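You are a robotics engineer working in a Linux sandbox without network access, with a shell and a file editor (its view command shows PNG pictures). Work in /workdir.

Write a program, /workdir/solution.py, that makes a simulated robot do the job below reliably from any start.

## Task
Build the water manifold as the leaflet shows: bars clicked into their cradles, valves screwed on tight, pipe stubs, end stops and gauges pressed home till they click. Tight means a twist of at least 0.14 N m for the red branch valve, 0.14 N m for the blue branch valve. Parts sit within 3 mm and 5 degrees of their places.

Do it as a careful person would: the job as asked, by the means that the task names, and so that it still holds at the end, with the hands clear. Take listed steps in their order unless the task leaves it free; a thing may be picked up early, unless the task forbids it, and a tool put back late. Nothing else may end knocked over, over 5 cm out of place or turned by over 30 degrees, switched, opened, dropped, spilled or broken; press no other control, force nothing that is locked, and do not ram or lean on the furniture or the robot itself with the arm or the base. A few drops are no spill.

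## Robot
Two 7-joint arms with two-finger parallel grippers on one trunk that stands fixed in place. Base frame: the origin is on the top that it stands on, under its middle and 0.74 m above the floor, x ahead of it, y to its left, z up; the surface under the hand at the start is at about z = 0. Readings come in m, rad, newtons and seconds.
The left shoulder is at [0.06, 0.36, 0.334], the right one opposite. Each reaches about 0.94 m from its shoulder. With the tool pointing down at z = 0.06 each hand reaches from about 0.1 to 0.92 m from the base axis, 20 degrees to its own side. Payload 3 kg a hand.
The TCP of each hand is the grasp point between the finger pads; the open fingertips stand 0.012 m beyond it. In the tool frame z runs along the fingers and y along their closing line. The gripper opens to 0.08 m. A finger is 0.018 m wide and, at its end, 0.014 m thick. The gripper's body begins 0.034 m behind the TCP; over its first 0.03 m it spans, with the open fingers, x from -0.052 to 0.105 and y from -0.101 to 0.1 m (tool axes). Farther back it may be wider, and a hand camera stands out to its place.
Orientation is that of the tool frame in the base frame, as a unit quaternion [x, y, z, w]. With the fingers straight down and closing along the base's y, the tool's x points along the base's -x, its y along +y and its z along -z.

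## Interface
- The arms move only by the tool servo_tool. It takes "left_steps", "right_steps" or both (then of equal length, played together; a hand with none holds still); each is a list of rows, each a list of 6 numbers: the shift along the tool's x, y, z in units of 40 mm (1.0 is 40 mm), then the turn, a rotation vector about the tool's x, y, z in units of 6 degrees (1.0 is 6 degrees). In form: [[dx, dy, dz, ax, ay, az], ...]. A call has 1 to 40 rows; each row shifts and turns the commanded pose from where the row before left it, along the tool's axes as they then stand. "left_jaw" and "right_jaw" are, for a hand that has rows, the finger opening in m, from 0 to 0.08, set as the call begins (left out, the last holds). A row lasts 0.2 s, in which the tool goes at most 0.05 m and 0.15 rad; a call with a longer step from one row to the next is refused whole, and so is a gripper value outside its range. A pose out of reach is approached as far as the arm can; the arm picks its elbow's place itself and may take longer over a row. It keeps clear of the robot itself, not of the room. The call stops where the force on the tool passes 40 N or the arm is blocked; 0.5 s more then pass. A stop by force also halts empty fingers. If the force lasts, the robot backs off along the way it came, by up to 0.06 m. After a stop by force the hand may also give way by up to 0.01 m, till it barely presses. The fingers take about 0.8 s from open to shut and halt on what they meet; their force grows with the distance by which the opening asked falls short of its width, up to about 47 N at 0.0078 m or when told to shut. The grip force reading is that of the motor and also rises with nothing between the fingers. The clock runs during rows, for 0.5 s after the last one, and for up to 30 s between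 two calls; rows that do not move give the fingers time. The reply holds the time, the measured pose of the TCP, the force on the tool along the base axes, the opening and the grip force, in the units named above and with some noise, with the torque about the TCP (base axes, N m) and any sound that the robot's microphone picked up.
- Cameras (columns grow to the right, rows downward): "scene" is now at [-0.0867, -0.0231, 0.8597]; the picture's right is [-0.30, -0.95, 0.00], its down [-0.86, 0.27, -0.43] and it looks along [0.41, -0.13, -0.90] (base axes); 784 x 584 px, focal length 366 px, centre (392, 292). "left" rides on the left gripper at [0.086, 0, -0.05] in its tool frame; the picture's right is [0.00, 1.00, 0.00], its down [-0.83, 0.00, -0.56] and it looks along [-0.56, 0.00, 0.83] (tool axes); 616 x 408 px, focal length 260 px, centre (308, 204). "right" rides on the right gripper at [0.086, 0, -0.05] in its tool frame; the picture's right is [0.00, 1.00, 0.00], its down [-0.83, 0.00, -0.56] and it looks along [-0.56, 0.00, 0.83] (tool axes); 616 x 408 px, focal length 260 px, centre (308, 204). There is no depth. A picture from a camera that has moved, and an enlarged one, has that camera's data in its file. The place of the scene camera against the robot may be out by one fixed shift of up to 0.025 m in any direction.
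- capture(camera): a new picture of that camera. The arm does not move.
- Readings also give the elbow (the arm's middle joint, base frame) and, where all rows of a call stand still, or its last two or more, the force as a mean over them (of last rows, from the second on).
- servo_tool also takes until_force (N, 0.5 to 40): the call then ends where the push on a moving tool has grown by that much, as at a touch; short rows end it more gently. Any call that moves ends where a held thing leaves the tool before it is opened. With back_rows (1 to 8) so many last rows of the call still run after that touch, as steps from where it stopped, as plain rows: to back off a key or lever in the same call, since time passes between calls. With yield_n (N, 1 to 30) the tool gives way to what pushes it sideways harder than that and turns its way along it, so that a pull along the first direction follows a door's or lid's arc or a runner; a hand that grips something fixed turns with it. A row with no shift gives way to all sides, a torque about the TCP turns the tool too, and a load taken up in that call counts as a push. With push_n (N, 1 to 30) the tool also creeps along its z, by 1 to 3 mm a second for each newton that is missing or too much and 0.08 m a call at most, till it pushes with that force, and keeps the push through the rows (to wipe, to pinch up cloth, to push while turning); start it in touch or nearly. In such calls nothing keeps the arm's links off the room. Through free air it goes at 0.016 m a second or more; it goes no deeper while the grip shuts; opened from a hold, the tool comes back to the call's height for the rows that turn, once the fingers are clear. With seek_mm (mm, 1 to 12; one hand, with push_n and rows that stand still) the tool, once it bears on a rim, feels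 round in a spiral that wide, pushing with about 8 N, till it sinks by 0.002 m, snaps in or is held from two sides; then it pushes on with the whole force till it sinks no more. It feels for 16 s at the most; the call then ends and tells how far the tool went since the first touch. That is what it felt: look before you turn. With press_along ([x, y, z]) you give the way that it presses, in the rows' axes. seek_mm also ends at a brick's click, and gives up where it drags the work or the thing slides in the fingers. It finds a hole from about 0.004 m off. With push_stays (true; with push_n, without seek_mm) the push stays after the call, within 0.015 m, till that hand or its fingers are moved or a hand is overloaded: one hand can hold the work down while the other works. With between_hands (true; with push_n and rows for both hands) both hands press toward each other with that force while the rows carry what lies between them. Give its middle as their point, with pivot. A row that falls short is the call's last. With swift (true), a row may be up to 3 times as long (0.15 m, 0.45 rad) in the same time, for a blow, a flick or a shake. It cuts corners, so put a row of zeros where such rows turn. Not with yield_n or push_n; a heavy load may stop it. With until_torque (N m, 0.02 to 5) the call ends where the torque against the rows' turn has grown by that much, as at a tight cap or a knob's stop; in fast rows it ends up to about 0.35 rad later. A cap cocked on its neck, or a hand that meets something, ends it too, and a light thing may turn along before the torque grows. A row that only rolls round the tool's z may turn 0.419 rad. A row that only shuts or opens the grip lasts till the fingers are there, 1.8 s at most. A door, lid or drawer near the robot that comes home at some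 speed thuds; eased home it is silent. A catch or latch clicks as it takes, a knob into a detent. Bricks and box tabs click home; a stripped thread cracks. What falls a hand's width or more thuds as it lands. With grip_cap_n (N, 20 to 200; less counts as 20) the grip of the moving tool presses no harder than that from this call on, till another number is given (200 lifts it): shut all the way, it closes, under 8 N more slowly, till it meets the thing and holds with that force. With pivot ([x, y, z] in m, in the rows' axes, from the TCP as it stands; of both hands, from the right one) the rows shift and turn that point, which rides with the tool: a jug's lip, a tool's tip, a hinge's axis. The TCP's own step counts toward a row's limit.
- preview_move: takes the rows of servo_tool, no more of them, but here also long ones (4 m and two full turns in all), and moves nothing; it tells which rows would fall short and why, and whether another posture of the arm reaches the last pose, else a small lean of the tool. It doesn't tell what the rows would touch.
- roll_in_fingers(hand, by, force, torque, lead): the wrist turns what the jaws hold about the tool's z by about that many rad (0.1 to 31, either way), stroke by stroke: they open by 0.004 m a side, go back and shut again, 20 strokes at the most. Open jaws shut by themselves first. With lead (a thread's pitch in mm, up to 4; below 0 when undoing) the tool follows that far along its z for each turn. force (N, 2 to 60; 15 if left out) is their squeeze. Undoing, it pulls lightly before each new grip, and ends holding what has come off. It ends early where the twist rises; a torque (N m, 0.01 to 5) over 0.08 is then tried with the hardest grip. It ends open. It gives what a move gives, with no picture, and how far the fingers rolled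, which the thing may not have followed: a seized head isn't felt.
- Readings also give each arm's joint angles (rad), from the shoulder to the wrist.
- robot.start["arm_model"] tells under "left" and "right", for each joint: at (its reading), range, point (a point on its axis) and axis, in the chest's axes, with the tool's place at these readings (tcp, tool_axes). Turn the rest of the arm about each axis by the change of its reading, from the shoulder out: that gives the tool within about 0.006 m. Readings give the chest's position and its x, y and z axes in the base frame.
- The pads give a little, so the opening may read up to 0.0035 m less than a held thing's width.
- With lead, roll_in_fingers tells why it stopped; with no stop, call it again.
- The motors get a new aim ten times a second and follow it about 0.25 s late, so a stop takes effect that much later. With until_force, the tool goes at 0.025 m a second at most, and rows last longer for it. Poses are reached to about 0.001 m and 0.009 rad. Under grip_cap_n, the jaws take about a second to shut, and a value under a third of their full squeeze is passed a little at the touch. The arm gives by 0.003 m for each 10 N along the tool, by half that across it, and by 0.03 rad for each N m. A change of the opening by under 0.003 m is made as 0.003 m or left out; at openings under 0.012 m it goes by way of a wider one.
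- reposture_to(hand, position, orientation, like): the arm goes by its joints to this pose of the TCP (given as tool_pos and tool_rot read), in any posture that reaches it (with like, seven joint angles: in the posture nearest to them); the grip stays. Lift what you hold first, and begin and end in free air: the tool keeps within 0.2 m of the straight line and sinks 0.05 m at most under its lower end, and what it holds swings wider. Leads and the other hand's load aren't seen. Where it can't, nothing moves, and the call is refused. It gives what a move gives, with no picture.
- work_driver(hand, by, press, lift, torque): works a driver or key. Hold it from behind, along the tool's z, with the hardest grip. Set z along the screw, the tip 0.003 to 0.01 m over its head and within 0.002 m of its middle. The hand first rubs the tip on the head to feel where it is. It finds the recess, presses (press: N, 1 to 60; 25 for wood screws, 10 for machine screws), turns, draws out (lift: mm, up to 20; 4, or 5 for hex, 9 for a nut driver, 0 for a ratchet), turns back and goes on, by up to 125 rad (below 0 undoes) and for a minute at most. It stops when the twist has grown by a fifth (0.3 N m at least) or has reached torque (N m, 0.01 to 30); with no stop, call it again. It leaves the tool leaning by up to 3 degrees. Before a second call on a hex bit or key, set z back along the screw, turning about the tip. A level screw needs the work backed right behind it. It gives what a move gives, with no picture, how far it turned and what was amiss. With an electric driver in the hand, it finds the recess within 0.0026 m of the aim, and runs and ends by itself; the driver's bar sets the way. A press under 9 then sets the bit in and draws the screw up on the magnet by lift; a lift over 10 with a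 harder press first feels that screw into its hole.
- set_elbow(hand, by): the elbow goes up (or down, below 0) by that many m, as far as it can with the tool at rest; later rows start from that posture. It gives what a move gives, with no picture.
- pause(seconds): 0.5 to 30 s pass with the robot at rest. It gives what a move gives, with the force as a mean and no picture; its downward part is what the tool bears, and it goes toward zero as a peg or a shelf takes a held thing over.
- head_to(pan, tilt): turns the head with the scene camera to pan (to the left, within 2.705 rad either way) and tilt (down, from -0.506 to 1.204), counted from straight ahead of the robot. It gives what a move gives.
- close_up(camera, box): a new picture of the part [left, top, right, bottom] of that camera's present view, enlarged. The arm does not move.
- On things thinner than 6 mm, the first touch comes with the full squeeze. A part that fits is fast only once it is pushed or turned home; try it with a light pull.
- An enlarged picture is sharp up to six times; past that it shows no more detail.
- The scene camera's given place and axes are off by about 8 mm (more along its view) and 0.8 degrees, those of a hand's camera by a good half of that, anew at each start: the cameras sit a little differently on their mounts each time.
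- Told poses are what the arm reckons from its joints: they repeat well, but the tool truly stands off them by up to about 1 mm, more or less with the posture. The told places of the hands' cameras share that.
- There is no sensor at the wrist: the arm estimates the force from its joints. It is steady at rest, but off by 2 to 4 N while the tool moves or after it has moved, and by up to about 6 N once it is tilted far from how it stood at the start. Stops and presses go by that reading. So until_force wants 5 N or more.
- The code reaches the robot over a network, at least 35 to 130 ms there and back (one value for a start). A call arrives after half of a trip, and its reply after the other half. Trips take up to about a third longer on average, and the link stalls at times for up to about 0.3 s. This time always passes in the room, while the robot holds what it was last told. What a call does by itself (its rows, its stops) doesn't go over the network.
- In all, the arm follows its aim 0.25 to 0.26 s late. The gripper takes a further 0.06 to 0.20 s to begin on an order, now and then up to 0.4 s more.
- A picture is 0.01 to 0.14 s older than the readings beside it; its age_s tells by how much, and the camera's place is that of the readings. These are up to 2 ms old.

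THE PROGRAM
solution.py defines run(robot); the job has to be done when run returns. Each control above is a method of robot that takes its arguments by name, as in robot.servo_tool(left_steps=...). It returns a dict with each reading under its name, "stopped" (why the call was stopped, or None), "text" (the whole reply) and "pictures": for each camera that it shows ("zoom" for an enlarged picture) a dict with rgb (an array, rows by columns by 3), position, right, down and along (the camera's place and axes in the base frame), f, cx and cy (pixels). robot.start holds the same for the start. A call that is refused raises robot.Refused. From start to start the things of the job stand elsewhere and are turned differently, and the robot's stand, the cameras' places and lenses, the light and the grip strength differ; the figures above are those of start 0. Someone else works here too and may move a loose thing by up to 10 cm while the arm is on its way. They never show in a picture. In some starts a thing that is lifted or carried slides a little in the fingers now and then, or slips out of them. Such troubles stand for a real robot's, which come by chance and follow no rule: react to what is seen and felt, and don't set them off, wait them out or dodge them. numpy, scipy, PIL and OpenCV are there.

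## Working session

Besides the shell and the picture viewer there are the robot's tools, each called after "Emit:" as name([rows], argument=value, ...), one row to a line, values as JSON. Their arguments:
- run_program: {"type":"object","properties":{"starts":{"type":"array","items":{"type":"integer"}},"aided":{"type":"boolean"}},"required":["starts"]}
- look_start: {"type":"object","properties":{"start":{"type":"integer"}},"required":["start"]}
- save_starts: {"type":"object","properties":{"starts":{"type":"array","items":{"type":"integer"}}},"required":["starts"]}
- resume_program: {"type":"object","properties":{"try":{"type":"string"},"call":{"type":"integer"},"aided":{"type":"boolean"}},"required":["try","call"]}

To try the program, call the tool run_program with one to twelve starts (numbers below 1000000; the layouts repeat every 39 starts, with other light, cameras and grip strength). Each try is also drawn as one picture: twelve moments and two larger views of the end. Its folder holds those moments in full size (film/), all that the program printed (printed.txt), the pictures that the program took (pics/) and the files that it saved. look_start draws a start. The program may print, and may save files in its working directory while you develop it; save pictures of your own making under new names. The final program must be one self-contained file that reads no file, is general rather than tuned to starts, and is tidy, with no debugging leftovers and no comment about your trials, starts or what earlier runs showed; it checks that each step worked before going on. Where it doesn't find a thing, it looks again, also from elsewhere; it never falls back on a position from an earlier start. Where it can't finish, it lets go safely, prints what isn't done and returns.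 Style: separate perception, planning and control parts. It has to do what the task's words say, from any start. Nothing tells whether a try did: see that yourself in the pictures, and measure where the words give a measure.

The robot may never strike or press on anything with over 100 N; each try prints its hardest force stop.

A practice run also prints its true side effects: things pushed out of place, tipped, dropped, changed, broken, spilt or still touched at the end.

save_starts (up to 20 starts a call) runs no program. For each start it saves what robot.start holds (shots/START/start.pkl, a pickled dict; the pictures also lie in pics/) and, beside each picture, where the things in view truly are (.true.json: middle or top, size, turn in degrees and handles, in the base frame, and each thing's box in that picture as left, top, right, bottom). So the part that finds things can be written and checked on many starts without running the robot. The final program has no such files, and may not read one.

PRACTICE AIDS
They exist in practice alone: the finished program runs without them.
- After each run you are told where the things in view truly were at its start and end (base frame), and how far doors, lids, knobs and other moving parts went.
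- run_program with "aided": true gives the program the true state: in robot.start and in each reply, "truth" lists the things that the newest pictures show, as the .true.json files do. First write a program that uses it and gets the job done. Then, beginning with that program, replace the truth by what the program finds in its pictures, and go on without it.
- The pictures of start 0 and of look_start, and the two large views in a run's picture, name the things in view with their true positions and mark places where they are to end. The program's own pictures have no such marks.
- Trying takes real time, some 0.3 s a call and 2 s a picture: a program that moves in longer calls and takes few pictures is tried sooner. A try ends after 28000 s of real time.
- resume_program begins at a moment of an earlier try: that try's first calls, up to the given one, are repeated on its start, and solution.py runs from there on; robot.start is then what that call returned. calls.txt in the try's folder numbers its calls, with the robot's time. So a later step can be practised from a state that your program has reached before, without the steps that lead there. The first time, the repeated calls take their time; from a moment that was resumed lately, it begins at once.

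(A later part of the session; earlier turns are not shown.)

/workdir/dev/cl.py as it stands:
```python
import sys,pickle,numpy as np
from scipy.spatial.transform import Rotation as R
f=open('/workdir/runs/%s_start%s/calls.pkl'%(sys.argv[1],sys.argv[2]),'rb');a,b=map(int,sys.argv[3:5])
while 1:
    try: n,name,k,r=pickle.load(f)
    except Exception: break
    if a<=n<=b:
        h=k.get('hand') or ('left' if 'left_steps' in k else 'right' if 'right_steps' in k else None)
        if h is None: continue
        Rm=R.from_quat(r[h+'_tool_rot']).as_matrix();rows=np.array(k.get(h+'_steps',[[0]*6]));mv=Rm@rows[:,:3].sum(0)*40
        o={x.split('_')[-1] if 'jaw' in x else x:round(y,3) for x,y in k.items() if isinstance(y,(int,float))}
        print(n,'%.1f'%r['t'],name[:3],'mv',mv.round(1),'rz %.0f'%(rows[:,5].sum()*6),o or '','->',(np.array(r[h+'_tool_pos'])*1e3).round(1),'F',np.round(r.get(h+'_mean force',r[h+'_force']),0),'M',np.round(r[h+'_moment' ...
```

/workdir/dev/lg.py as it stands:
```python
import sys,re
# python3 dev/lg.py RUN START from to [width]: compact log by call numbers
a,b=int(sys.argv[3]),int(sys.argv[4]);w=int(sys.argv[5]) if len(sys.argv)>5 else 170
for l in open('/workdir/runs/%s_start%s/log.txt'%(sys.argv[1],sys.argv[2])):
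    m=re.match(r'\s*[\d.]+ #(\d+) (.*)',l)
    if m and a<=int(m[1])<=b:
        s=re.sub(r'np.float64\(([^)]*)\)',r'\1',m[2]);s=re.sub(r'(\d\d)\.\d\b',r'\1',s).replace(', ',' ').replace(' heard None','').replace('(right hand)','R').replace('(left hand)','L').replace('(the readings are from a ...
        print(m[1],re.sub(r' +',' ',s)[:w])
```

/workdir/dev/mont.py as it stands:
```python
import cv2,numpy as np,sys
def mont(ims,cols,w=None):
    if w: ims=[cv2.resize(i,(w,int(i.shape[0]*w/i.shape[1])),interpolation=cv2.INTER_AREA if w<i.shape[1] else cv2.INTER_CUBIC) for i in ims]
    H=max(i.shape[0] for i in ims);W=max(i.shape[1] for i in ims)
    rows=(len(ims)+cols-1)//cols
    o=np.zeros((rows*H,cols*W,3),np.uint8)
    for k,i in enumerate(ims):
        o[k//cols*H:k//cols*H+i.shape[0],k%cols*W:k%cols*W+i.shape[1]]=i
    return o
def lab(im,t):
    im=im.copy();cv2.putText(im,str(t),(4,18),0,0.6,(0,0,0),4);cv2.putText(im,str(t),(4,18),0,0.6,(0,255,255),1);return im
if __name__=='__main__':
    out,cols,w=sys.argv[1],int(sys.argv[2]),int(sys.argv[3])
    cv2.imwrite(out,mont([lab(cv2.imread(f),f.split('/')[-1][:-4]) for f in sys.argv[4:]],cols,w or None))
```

```bash
cd /workdir; cat src/42_room.py; sed -n 1,60p src/40_kin.py; ls runs/035_start26/film | head -20
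```

```text
# ======================================================================================
# Planning: free ways for an arm
# ======================================================================================

AMPLE = 30 * MM  # more clearance than this is not worked out
LINK_MARGIN = 12 * MM  # the links keep this much farther off than the hand
SELF_MARGIN = 22 * MM  # the robot keeps this far from itself
ROUND_FOOT = Shape([rod(ANY, 99, 0, 250)], 8 * MM)  # and lets no hand this near to an arm's foot


@dataclass
class Load:
    """What a hand is like on a way: its opening, and the thing in it with its pose in the tool's frame."""
    opening: float
    thing: Thing = None
    hold: np.ndarray = None

    def shape(self):
        return hand_shape(round(self.opening / MM))

    def points(self):
        points = self.thing.shape.points
        return carry(self.hold, points[::1 + len(points) // 300])


def apart(links, tools, load, theirs):
    """Room that an arm's links, hand and load have from other balls of the robot, less the margins."""
    spans = np.linalg.norm(links[:, :, None, :3] - theirs[:, None, :, :3], axis=-1)
    free = (spans - links[:, :, None, 3] - theirs[:, None, :, 3]).min((1, 2)) - SELF_MARGIN
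    middles = ((theirs[..., :3] - tools[:, None, :3, 3]) @ tools[:, :3, :3]).reshape(-1, 3)
    distance = load.shape.distance(middles) - SELF_MARGIN
    if load.thing:
        distance = np.minimum(distance, load.thing.shape.distance(carry(inverse(load.hold), middles)) - LINK_MARGIN)
    return np.minimum(free, (distance.reshape(len(tools), -1) - theirs[..., 3]).min(1))


class Room:
    """What one arm has to keep clear of; the other arm may stand in any of several postures."""

    def __init__(self, arm, things, other_balls, bench):
        self.arm, self.other_balls, self.bench = arm, other_balls, bench
        self.points = np.concatenate([t.points for t in things])
        self.tree = KDTree(self.points)
        self.hand_points = np.concatenate([self.points] + [ROUND_FOOT.points + arm.foot * (1, side, 1) for side in (1, -1)])

    def hand_clearance(self, tools, load):
        """Room between the hand and the things, and between the hand and the bench, for each pose."""
        corners = carry(tools, load.shape.corners)
        low, high = corners.min(1) - AMPLE, corners.max(1) + AMPLE
        points = self.hand_points[((self.hand_points > low.min(0)) & (self.hand_points < high.max(0))).all(1)]
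        free = np.full(len(tools), AMPLE)
        for k, T in enumerate(tools):
            near = points[((points > low[k]) & (points < high[k])).all(1)]
            near = (near - T[:3, 3]) @ T[:3, :3]
            near = near[(np.abs(near - load.shape.middle) < np.ptp(load.shape.corners, axis=0) / 2 + AMPLE).all(1)]
            if len(near):
                free[k] = min(AMPLE, load.shape.distance(near).min())
        return free, corners[..., 2].min(1)

    def nearest(self, points, limit=AMPLE):
        return np.minimum(self.tree.query(points, distance_upper_bound=limit)[0], limit)

    def link_clearance(self, q, load):
        """Room round the links, and between the hand and the robot, less the margins."""
        balls, tools = self.arm.balls(q), self.arm.tool_pose(q)
        links = balls[:, :-len(HAND_BALLS)]
        far = links[:, self.arm.ball_links[:links.shape[1]] >= 2]
        free = (self.nearest(far[..., :3], 0.11) - far[..., 3]).min(1)
        (_, y0), (x1, y1) = self.bench
        outer = balls[:, self.arm.ball_links >= 2]
        x, y, z, r = np.moveaxis(outer, -1, 0)
        beside = np.maximum(np.minimum(y1 + 0.1 - y, y - y0 + 0.1), np.minimum(z - 0.35, y - y0 + 0.33))
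        free = np.minimum.reduce([free, (np.minimum(x1 + 0.02 - x, beside) - r).min(1), (far[..., 2] - far[..., 3]).min(1)])
        from_other = np.full(len(q), -np.inf)
        for theirs in self.other_balls:
            near = from_other < AMPLE
            if near.any():
                from_other[near] = np.maximum(from_other[near], apart(links[near], tools[near], load, theirs[None]))
        from_trunk = apart(links[:, len(ARM_BALLS) - 6:], tools, load, balls[:, self.arm.ball_links <= 1])
        return np.minimum.reduce([free - LINK_MARGIN, from_other, from_trunk])

    def clearance(self, q, load):
        tools = self.arm.tool_pose(q)
        free = [*self.hand_clearance(tools, load), self.link_clearance(q, load)]
        if load.thing:
            points = carry(tools, load.points)
            free += [self.nearest(points).min(1) - 2 * MM, points[..., 2].min(1)]
        return np.minimum.reduce(free)


class Router:
    """Finds a way in joint space that keeps well clear, save near its two ends."""
    WANTED = 24 * MM

    def __init__(self, room, load, start, goal):
        self.room, self.arm, self.load, self.start, self.goal = room, room.arm, load, start, goal
        ends = np.array([start, goal])
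        self.end_tools = self.arm.tool_pose(ends)
        self.end_free = room.clearance(ends, load) - 2 * MM
        self.most_tilt = max(np.arccos(-self.end_tools[:, 2, 2].clip(-1, 1)).max() + 0.3, 1.2)
        self.known = {}

    def steps(self, a, b):
        n = int(np.abs(b - a) @ (0.7, 0.7, 0.5, 0.5, 0.25, 0.25, 0.13) / 0.016) + 2
        return a + np.linspace(0, 1, n)[:, None] * (b - a)

    def free(self, a, b):
        key = a.tobytes() + b.tobytes()
            q = self.steps(a, b)
            self.known[key] = self.all_free(q[len(q) // 2 % 5::5]) and self.all_free(q)

    def all_free(self, q):
        tools = self.arm.tool_pose(q)
        from_ends = np.linalg.norm(tools[:, None, :3, 3] - self.end_tools[:, :3, 3], axis=-1)
        wanted = np.minimum((self.end_free + 0.15 * np.maximum(from_ends - 0.05, 0)).min(1), self.WANTED)
        if self.load.thing:
            over_bench = within(tools[:, :3, 3], self.room.bench)
            if not over_bench.all() or np.arccos(-tools[:, 2, 2].clip(-1, 1)).max() > self.most_tilt:
                return False
        return bool((self.room.clearance(q, self.load) >= wanted).all())

    def ladder(self, q):
        """A posture, and the same with the tool raised ever higher."""
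        rungs, tool = [q], self.arm.tool_pose(q)
        for height in (0.04, 0.08, 0.13, 0.19, 0.26):
            rungs.append(self.arm.follow(rungs[-1][None], raised(tool, height)[None])[0][0])
            if not self.free(rungs[-2], rungs[-1]):
                return rungs[:-1]
        return rungs

    def route(self):
        """Postures from the start to the goal, or None."""
        if self.free(self.start, self.goal):
            return [self.start, self.goal]
        up, down = self.ladder(self.start), self.ladder(self.goal)
        pairs = sorted(itertools.product(range(len(up)), range(len(down))), key=lambda p: sum(p) + max(p))
        for i, j in pairs:
            if self.free(up[i], down[j]):
                return self.shorten(up[:i + 1] + down[j::-1])
        for i, j in pairs[::3]:
            middle = (up[i] + down[j]) / 2
            for q2, q4 in ((0.0, 2.3), (-0.4, 2.3), (-0.6, 2.0)):
                via = np.array([middle[0], q2, 0, q4, 0, np.pi - q4 - q2, middle[6]])
                if self.free(up[i], via) and self.free(via, down[j]):
                    return self.shorten(up[:i + 1] + [via] + down[j::-1])
        return self.grow(up, down)

    def grow(self, up, down):
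        """Grows a random tree from each end till the two meet."""
        random = np.random.default_rng(0)
        trees = [[ladder[:k + 1] for k in range(len(ladder))] for ladder in (up, down)]
        for k in range(500):
            ours, theirs = trees[k % 2], trees[1 - k % 2]
            share = random.random(7)
            aim = share * self.start + (1 - share) * self.goal + random.normal(0, 0.6, 7)
            aim = aim.clip(self.arm.low + 0.05, self.arm.high - 0.05)
            path = min(ours, key=lambda p: np.linalg.norm(p[-1] - aim))
            q = path[-1] + (aim - path[-1]) * min(1, random.uniform(0.2, 1) / np.linalg.norm(aim - path[-1]))
            if self.free(path[-1], q):
                ours.append(path + [q])
                other = min(theirs, key=lambda p: np.linalg.norm(p[-1] - q))
                if self.free(q, other[-1]):
                    whole = ours[-1] + other[::-1]
                    return self.shorten(whole[::-1] if k % 2 else whole)
        return None

    def shorten(self, path):
        short, k = [path[0]], 0
        while k < len(path) - 1:
            k = next(j for j in range(len(path) - 1, k, -1) if j == k + 1 or self.free(path[k], path[j]))
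            short.append(path[k])
        return short


# ======================================================================================
# Planning: the arms
# ======================================================================================

def angle_about(axis, u, v):
    """The turn about the axis that brings u to v."""
    dot = (u * v).sum(-1) - (u @ axis) * (v @ axis)
    return np.arctan2(np.cross(u, v) @ axis, dot)


def two_turns(a, b, u, v, side):
    """Angles with rot(a) rot(b) u = v for crossing axes, and whether they exist."""
    c = a @ b
    alpha = (c * (u @ b) - v @ a) / (c * c - 1)
    beta = (c * (v @ a) - u @ b) / (c * c - 1)
    rest = ((u * u).sum(-1) - alpha ** 2 - beta ** 2 - 2 * alpha * beta * c) / (1 - c * c)
    gamma = side * np.sqrt(np.maximum(rest, 0))
    z = alpha[..., None] * a + beta[..., None] * b + gamma[..., None] * np.cross(a, b)
    return angle_about(a, z, v), angle_about(b, u, z), rest > 0


# Balls that cover the right arm standing straight up: link, place from the shoulder, radius (mm).
# The left arm is its mirror image.
ARM_BALLS = np.array([
    (0, 0, -75, 0, 60), (0, 0, -30, 0, 60), (0, 0, -30, -60, 58), (0, 0, 0, -120, 58),
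    (1, 0, 30, 0, 60), (1, 0, 75, 0, 60), (1, 0, 30, 60, 58), (1, 0, 0, 120, 58), (1, 0, 0, 170, 58),
    (2, 0, 0, 220, 60), (2, 35, 25, 272, 60), (2, 82, 60, 316, 56), (2, 82, 20, 316, 56),
    (3, 82, -20, 316, 56), (3, 82, -60, 316, 56), (3, 35, -25, 360, 60), (3, 0, 0, 385, 62), (3, 0, 0, 430, 60),
    (4, 0, 0, 475, 60), (4, 0, 45, 520, 52), (4, 0, 80, 570, 40), (4, 0, 90, 615, 40), (4, 0, 90, 655, 42),
    (4, 0, 85, 700, 54), (4, 0, 45, 700, 54),
    (5, 0, -8, 700, 56), (5, 45, 0, 705, 56), (5, 88, 0, 735, 52), (5, 88, 0, 690, 50)])
# Balls in the tool's frame: the last link, then the hand, which only the other arm takes for balls.
WRIST_BALLS = np.array([(0, 0, -160, 48), (0, 0, -130, 48), (0, -68, -126, 27), (0, 72, -118, 14)])
HAND_BALLS = np.array([(0, y, -70, 50) for y in (-70, 0, 70)] + [(85, 0, -70, 32), (0, 35, -10, 32), (0, -35, -10, 32)])
UPRIGHT = np.array([0, 0, 0, 0, 0, np.pi, 0])
# Postures that are out of the other arm's way; in each, the shoulder bulges to another side.
PARKS = np.array([(-0.9, -0.9, 0.0, 2.5, 0.0, 1.5, 0.0), (-2.55, -0.5, 0.0, 2.15, 0.0, 1.4, 0.0)])


class Arm:
    """Kinematics of one arm, from the model that the robot gives."""

    def __init__(self, start, hand):
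        model = start["arm_model"][hand]
        chest = frame(np.array(start["chest axes"]).T, start["chest position"])
        self.hand, self.side = hand, 1 if hand == "left" else -1
        self.rest = np.array(model["at"])
        self.low, self.high = np.array(model["range"]).T
        self.points = carry(chest, model["point"])
        self.axes = unit(np.array(model["axis"]) @ chest[:3, :3].T)
        axes = Rotation.from_matrix(np.array(model["tool_axes"]).T).as_matrix()
        self.tool = chest @ frame(axes, model["tcp"])
        self.shoulder = self.points[0]
        self.foot = self.shoulder * (1, 1, 0)
        upright, on_tool = self.links(UPRIGHT), np.concatenate([WRIST_BALLS, HAND_BALLS]) * MM
        mirror = (1, -self.side, 1)
        self.ball_links = np.r_[ARM_BALLS[:, 0], np.full(len(on_tool), 6)]
        self.ball_radii = np.r_[ARM_BALLS[:, 4] * MM, on_tool[:, 3]]
00_0s.png
01_49s.png
02_165s.png
03_260s.png
04_502s.png
05_763s.png
06_1044s.png
07_1287s.png
08_1758s.png
09_2162s.png
10_2798s.png
11_3044s.png
```

View /workdir/runs/035_start26/film.png

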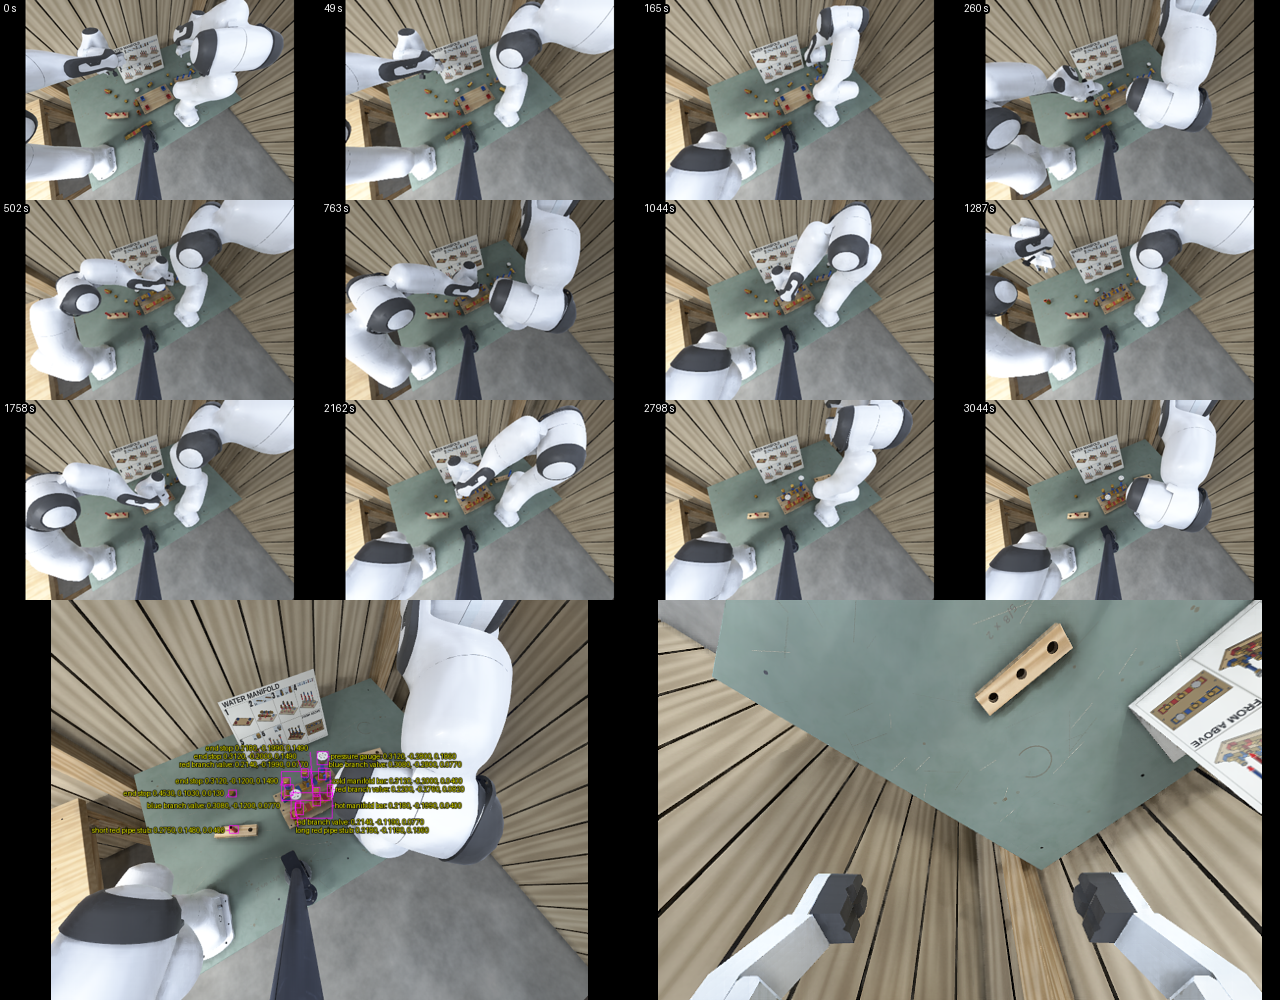

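```bash
cd /workdir; python3 dev/lg.py 035 26 789 1051 200; python3 dev/cl.py 035 26 915 922
```

```text
789  valve 0.62 [1.2 1.0 1.1] [0.0 0.0 -0.7]
789  screwed True 3.17 FINAL YAW -0.7
789 PLAN red valve 3s left mount red valve [208 -12 29] w 24 lean [15 15] to [218 -279 105] cost 6.1
799  approach ([-1.0 0.2 0.3] [-0.4 0.0 -1.4])
804  took w 0.0242 38
814  hold 0.88 [-0.5 -0.2 -0.1] [-0.2 -0.1 -1.0]
814  aim part-nominal [0.3 -0.6 0.0] tool [219 -280 105]
818  hold 0.88 [0.1 -0.0 -0.1] [0.1 -0.1 0.2]
818  aim part-nominal [0.6 -0.5 0.0] tool [219 -280 105]
825  servo row 3 L: it sank and bears again or is held from two sides heard pop pos [218 -280 109] F [-0.7 0.8 0.5] w 0.0242
825  SEEK left 4.7 [-1.4 -0.0 4.7]
825  on: aside 0.0 side 1.0 above 4.7 F [-0.3 1.6 6.9]
842  press False F [0.0 1.0 35] zero [0.0 1.0 -1.0]
847  release at home+ [-1.7 1.0 1.1] [-0.5 0.8 -0.5]
848  servo None heard snap pos [217 -279 106] F [-0.8 0.7 0.8] w 0.0378
849  turning None
849 SETBACK left no hand has room to turn the red valve w 0.0378
850  turning None
850 SETBACK left no hand has room to turn the red valve w 0.0378
851  turning None
851 SETBACK left no hand has room to turn the red valve w 0.0378
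852 UNDO red valve [214 -279 77]
852 PLAN red valve 1s left mount red valve [214 -279 77] w 24 lean [15 15] to [218 -279 105] cost 5.9
856  update new [('end stop' [169 -300 12] 1.0)] gone [('red valve' [209 -281 77])]
856  approach None
856 LOOK_OVER [209 -281 77]
870  update new [] gone [('end stop' [169 -300 12])]
882  STRAYS 0s [] missing {('valve' 3): 1}
882 PLAN red valve 4s left carry red valve [537 151 14] w 24 lean [44 46] to [517 335 60] cost 4.9
889  approach ([-0.1 0.2 -0.1] [-0.3 -0.0 0.3])
894  took w 0.0246 38
899  hold 0.86 [-0.2 -0.3 1.5] [-0.1 0.8 -1.0]
905 PLAN red valve 1s left mount red valve [516 330 29] w 24 lean [15 15] to [218 -279 105] cost 6.2
909  approach ([-0.8 0.0 0.2] [2.1 0.0 7.7])
914  took w 0.023 38
921  repos e tool passed its limit at 40 N pos [239 -267 156] F [-1.0 -0.4 -1.5] w 0.023
921 SETBACK left the left arm was stopped: stopped L: the force on the tool passed its limit at 40 N ; the commanded pose is now the measured one w 0.023
929  hold 0.85 [2.0 -0.1 -1.0] [-1.4 -2.6 -4.7]
931  servo stopped in row 4 L: touch pos [515 331 57] F [0.8 -0.1 0.7] w 0.023
931  release at home+ [295 611 -48] [-23 1.3 -98]
935 LOOK_OVER [516 329 29]
954  STRAYS 0s [] missing {('valve' 3): 1}
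954 PLAN red valve 1s left mount red valve [517 330 29] w 24 lean [15 15] to [218 -279 105] cost 8.6
960  approach ([0.0 -0.5 -0.0] [0.4 -0.0 1.4])
965  took w 0.0242 38
968  repos e tool passed its limit at 40 N pos [231 -280 158] F [0.1 3.0 -0.3] w 0.023
968 SETBACK left the left arm was stopped: stopped L: the force on the tool passed its limit at 40 N ; the commanded pose is now the measured one w 0.023
976  hold 0.77 [-0.7 0.2 -1.4] [-1.6 11 -4.7]
979  release at home+ [295 612 -49] [-38 -8.2 -100]
983 LOOK_OVER [516 330 29]
1003  STRAYS 0s [] missing {('valve' 3): 1}
1003 PLAN red valve 1s left mount red valve [517 330 29] w 24 lean [15 15] to [218 -279 105] cost 7.2
1009  approach ([-0.1 0.7 -0.0] [-0.2 0.0 0.9])
1014  took w 0.023 38
1022  hold 0.26 [0.6 -0.8 -2.3] [-2.4 -2.5 8.1]
1022  aim part-nominal [-0.4 0.3 0.0] tool [218 -278 102]
1023  servo e tool passed its limit at 49 N pos [232 -275 159] F [4.3 1.9 1.3] w 0.023
1026  hold 0.52 [0.6 1.0 0.9] [3.8 -14 -11]
1026  aim part-nominal [-0.5 0.3 0.0] tool [218 -279 102]
1027  servo stopped in row 2 L: touch pos [232 -276 160] F [3.0 -1.8 0.5] w 0.023
1028  servo e tool passed its limit at 43 N pos [234 -278 159] F [-0.3 0.2 1.0] w 0.023
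1029  servo e tool passed its limit at 43 N pos [234 -278 157] F [-0.8 0.7 1.9] w 0.023
1032  SEEK left 54 [14 -6.8 54]
1032  on: aside 0.0 side 1.0 above 54 F [0.4 -0.5 1.6]
1032  NOT SEATED 54
1033  servo e tool passed its limit at 47 N pos [241 -288 152] F [0.7 0.3 2.2] w 0.023
1036  hold 0.59 [-2.0 0.1 -0.2] [1.0 3.2 -2.5]
1036  aim part-nominal [-0.4 0.5 0.0] tool [216 -278 103]
1037  servo stopped in row 3 L: touch pos [240 -288 153] F [-1.2 0.2 1.5] w 0.023
1040  hold 0.56 [-0.2 -0.2 0.2] [-0.3 -0.2 0.6]
1040  aim part-nominal [-0.2 0.2 0.0] tool [217 -278 103]
1041  servo stopped in row 3 L: touch pos [241 -288 152] F [0.7 -0.7 1.6] w 0.023
1042  servo e tool passed its limit at 46 N pos [240 -288 152] F [1.1 0.4 0.8] w 0.023
1043  servo e tool passed its limit at 44 N pos [239 -287 153] F [1.5 0.6 0.9] w 0.023
1046  servo row 3 L: it sank and bears again or is held from two sides pos [245 -294 91] F [-0.1 1.6 -0.8] w 0.023
1046  SEEK left -12 [28 -15 -12]
1046  on: aside -0.0 side 1.0 above -12 F [-0.8 -0.8 -0.5]
1046  press True F [-1.0 -1.0 -1.0] zero [1.0 2.0 4.0]
1049  release at home+ [29 -16 -12] [7.0 -13 -4.5]
1051  turning None
1051 SETBACK left no hand has room to turn the red valve w 0.0378
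915 1238.7 rep mv [0. 0. 0.] rz 0  -> [   6.2 -705.4  490. ] F [1. 2. 0.] M [-0.3   0.01  0.14] w80.0  
916 1240.9 rep mv [0. 0. 0.] rz 0  -> [-286.2 -592.1  504.7] F [ 1. -1.  1.] M [0.15 0.04 0.15] w80.0  
917 1242.8 rep mv [0. 0. 0.] rz 0  -> [529.6 291.2 353.9] F [ 0.  0. -2.] M [-0.15 -0.05  0.15] w23.0  
918 1244.4 rep mv [0. 0. 0.] rz 0  -> [398.3 315.6 581.5] F [ 1.  1. -3.] M [-0.23  0.03  0.17] w23.0  
919 1246.7 rep mv [0. 0. 0.] rz 0  -> [492.  114.3 454.7] F [-0.  1. -3.] M [-0.17 -0.04  0.18] w23.0  
920 1248.2 rep mv [0. 0. 0.] rz 0  -> [ 426.2 -112.4  283.8] F [ 2.  2. -2.] M [-0.35  0.23  0.25] w23.0  
921 1249.8 rep mv [0. 0. 0.] rz 0  -> [ 239.7 -267.1  156.4] F [-1. -0. -2.] M [0.01 0.   0.17] w23.0  STOP
922 1252.0 ser mv [-0.1  0.  40. ] rz 0  -> [ 240.2 -267.9  195.9] F [-2.  1. -2.] M [-0.27 -0.31  0.09] w23.0  
```

```bash
cd /workdir; python3 dev/mont.py v/m.png 2 780 runs/035_start26/o0818_hold.jpg runs/035_start26/o0856_upd.jpg runs/035_start26/o0870_upd.jpg runs/035_start26/o1022_hold.jpg;  python3 dev/cl.py 035 26 819 856
```

```text
819 1104.1 ser mv [  0.2   0.2 -13. ] rz -0 {'until_force': 12} -> [ 219.5 -279.6  122.2] F [ 0.  1. -2.] M [-0.14  0.04  0.17] w24.2  
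820 1105.2 ser mv [ 0.  0. -0.] rz -0  -> [ 219.5 -279.6  122.2] F [ 0.  1. -1.] M [-0.14  0.04  0.17] w24.2  
821 1106.6 ser mv [ 0.  0. -2.] rz 0  -> [ 219.6 -279.6  120.2] F [ 0.  1. -1.] M [-0.14  0.05  0.18] w24.2  
822 1108.1 ser mv [ 0.  0. -3.] rz 0  -> [ 219.5 -279.5  116.8] F [ 0.  0. -1.] M [-0.14  0.    0.27] w24.2  
823 1109.7 ser mv [-0.  0. -3.] rz 0  -> [ 219.6 -279.7  116.7] F [-0.  2.  4.] M [-0.08  0.06  0.26] w24.2  
824 1111.2 ser mv [-0.  0. -3.] rz 0  -> [ 220.7 -279.9  116.4] F [0. 4. 9.] M [0.04 0.15 0.25] w24.2  
825 1115.7 ser mv [0. 0. 0.] rz 0 {'push_n': 10, 'seek_mm': 5} -> [ 218.  -280.1  109.8] F [-0.  3.  6.] M [-0.05 -0.14  0.18] w24.2 pop STOP
826 1117.0 ser mv [-0.   0.2 -1.5] rz 0  -> [ 218.  -280.2  109.8] F [-1.  2.  3.] M [-0.05 -0.14  0.18] w24.2  
827 1118.4 ser mv [-0.1  0.1 -2.4] rz 0  -> [ 218.  -280.2  109.8] F [-2.  4.  7.] M [-0.03 -0.13  0.16] w24.2  
828 1119.7 ser mv [-0.2  0.4 -1. ] rz 0  -> [ 217.9 -280.2  109.8] F [-0.  3.  9.] M [-0.03 -0.11  0.13] w24.2  
829 1121.1 ser mv [-0.   0.3 -1.9] rz 0  -> [ 217.9 -280.1  109.9] F [-1.  2. 13.] M [-0.01 -0.12  0.12] w24.2  
830 1122.4 ser mv [-0.2  0.2 -0.9] rz 0  -> [ 217.9 -280.1  109.9] F [-2.  3. 15.] M [ 0.01 -0.12  0.12] w24.2  
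831 1123.8 ser mv [-0.2  0.3 -1.6] rz 0  -> [ 217.9 -280.2  109.9] F [-2.  5. 19.] M [ 0.05 -0.09  0.12] w23.8  
832 1125.1 ser mv [-0.3  0.5 -0.3] rz 0  -> [ 217.9 -280.1  109.9] F [-0.  3. 18.] M [ 0.08 -0.08  0.12] w23.8  
833 1126.5 ser mv [-0.1  0.3 -1.9] rz 0  -> [ 217.9 -280.2  109.5] F [-1.  5. 22.] M [ 0.06 -0.05  0.06] w23.8  
834 1127.8 ser mv [-0.1  0.5 -0.7] rz 0  -> [ 218.  -280.1  109.5] F [-1.  2. 22.] M [ 0.06 -0.03  0.04] w23.8  
835 1129.2 ser mv [-0.1  0.1 -0.7] rz 0  -> [ 218.  -280.1  109.4] F [-1.  3. 24.] M [ 0.07 -0.05  0.  ] w23.8  
836 1130.5 ser mv [-0.2  0.2 -1.5] rz 0  -> [ 218.1 -280.   109.2] F [-0.  2. 26.] M [ 0.06 -0.1  -0.07] w23.8  
837 1131.9 ser mv [-0.   0.1 -1.1] rz 0  -> [ 218.  -280.   107.3] F [-0.  2. 25.] M [ 0.06 -0.1  -0.03] w23.8  
838 1133.2 ser mv [-0.   0.1 -1.4] rz 0  -> [ 217.8 -280.   106.2] F [ 0.  2. 26.] M [ 0.03 -0.02 -0.03] w24.2  
839 1134.6 ser mv [ 0.   0.2 -1. ] rz 0  -> [ 217.8 -280.1  106.2] F [-0.  4. 29.] M [ 0.03 -0.02 -0.02] w23.8  
840 1135.9 ser mv [-0.   0.3 -1.6] rz 0  -> [ 217.9 -280.1  106.2] F [-0.  5. 31.] M [ 0.04  0.   -0.01] w23.8  
841 1137.3 ser mv [-0.   0.5 -1. ] rz 0  -> [ 217.9 -280.   106.2] F [ 1.  1. 31.] M [ 0.05  0.01 -0.04] w23.8  
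842 1138.7 ser mv [ 0.1 -0.  -0.8] rz 0  -> [ 217.9 -280.   106.2] F [ 0.  2. 34.] M [ 0.03  0.01 -0.02] w23.8  
843 1140.4 ser mv [-0.   0.2  8.6] rz 0  -> [ 217.8 -279.5  106.2] F [ 2. -5. 16.] M [-0.16 -0.07  0.02] w23.8  
844 1142.0 ser mv [ 0.2 -0.7  3.4] rz 0  -> [ 217.7 -279.1  106.2] F [ 1. -5.  9.] M [-0.19 -0.13 -0.02] w23.8  
845 1143.3 ser mv [ 0.2 -0.7  1.3] rz 0  -> [ 217.7 -279.1  106.2] F [ 1. -2.  8.] M [-0.23 -0.16 -0.03] w23.8  
846 1144.7 ser mv [ 0.1 -0.4  0.9] rz 0  -> [ 217.7 -279.1  106.2] F [ 1. -3.  6.] M [-0.22 -0.18 -0.05] w23.8  
847 1146.0 ser mv [ 0.1 -0.5  0.3] rz 0  -> [ 217.7 -279.1  106.2] F [ 1. -3.  6.] M [-0.23 -0.16 -0.04] w23.8  
848 1147.4 ser mv [0. 0. 0.] rz 0 {'jaw': 0.038} -> [ 217.7 -279.1  106.1] F [-1.  1.  1.] M [-0.1  -0.07  0.16] w37.8 snap 
849 1148.7 ser mv [ 0.2  0.2 42. ] rz 0  -> [ 217.1 -277.5  144.9] F [ 0.  1. -1.] M [-0.14 -0.04  0.2 ] w37.8  
850 1150.4 ser mv [ 0.2  0.2 40. ] rz 0  -> [ 216.6 -277.6  185. ] F [ 0.  2. -2.] M [-0.28  0.01  0.21] w37.8  
851 1152.1 ser mv [ 0.1  0.2 40. ] rz 0  -> [ 216.3 -277.4  225. ] F [-0. -0. -1.] M [-0.06 -0.11  0.1 ] w37.8  
852 1154.1 ser mv [-0.  -0.1 40. ] rz 0  -> [ 216.1 -277.6  265.4] F [0. 1. 0.] M [-0.05  0.    0.14] w37.8  
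853 1156.7 rep mv [0. 0. 0.] rz 0  -> [ 218.6 -278.9  175.4] F [ 1.  1. -1.] M [-0.24 -0.01  0.04] w37.8  
```

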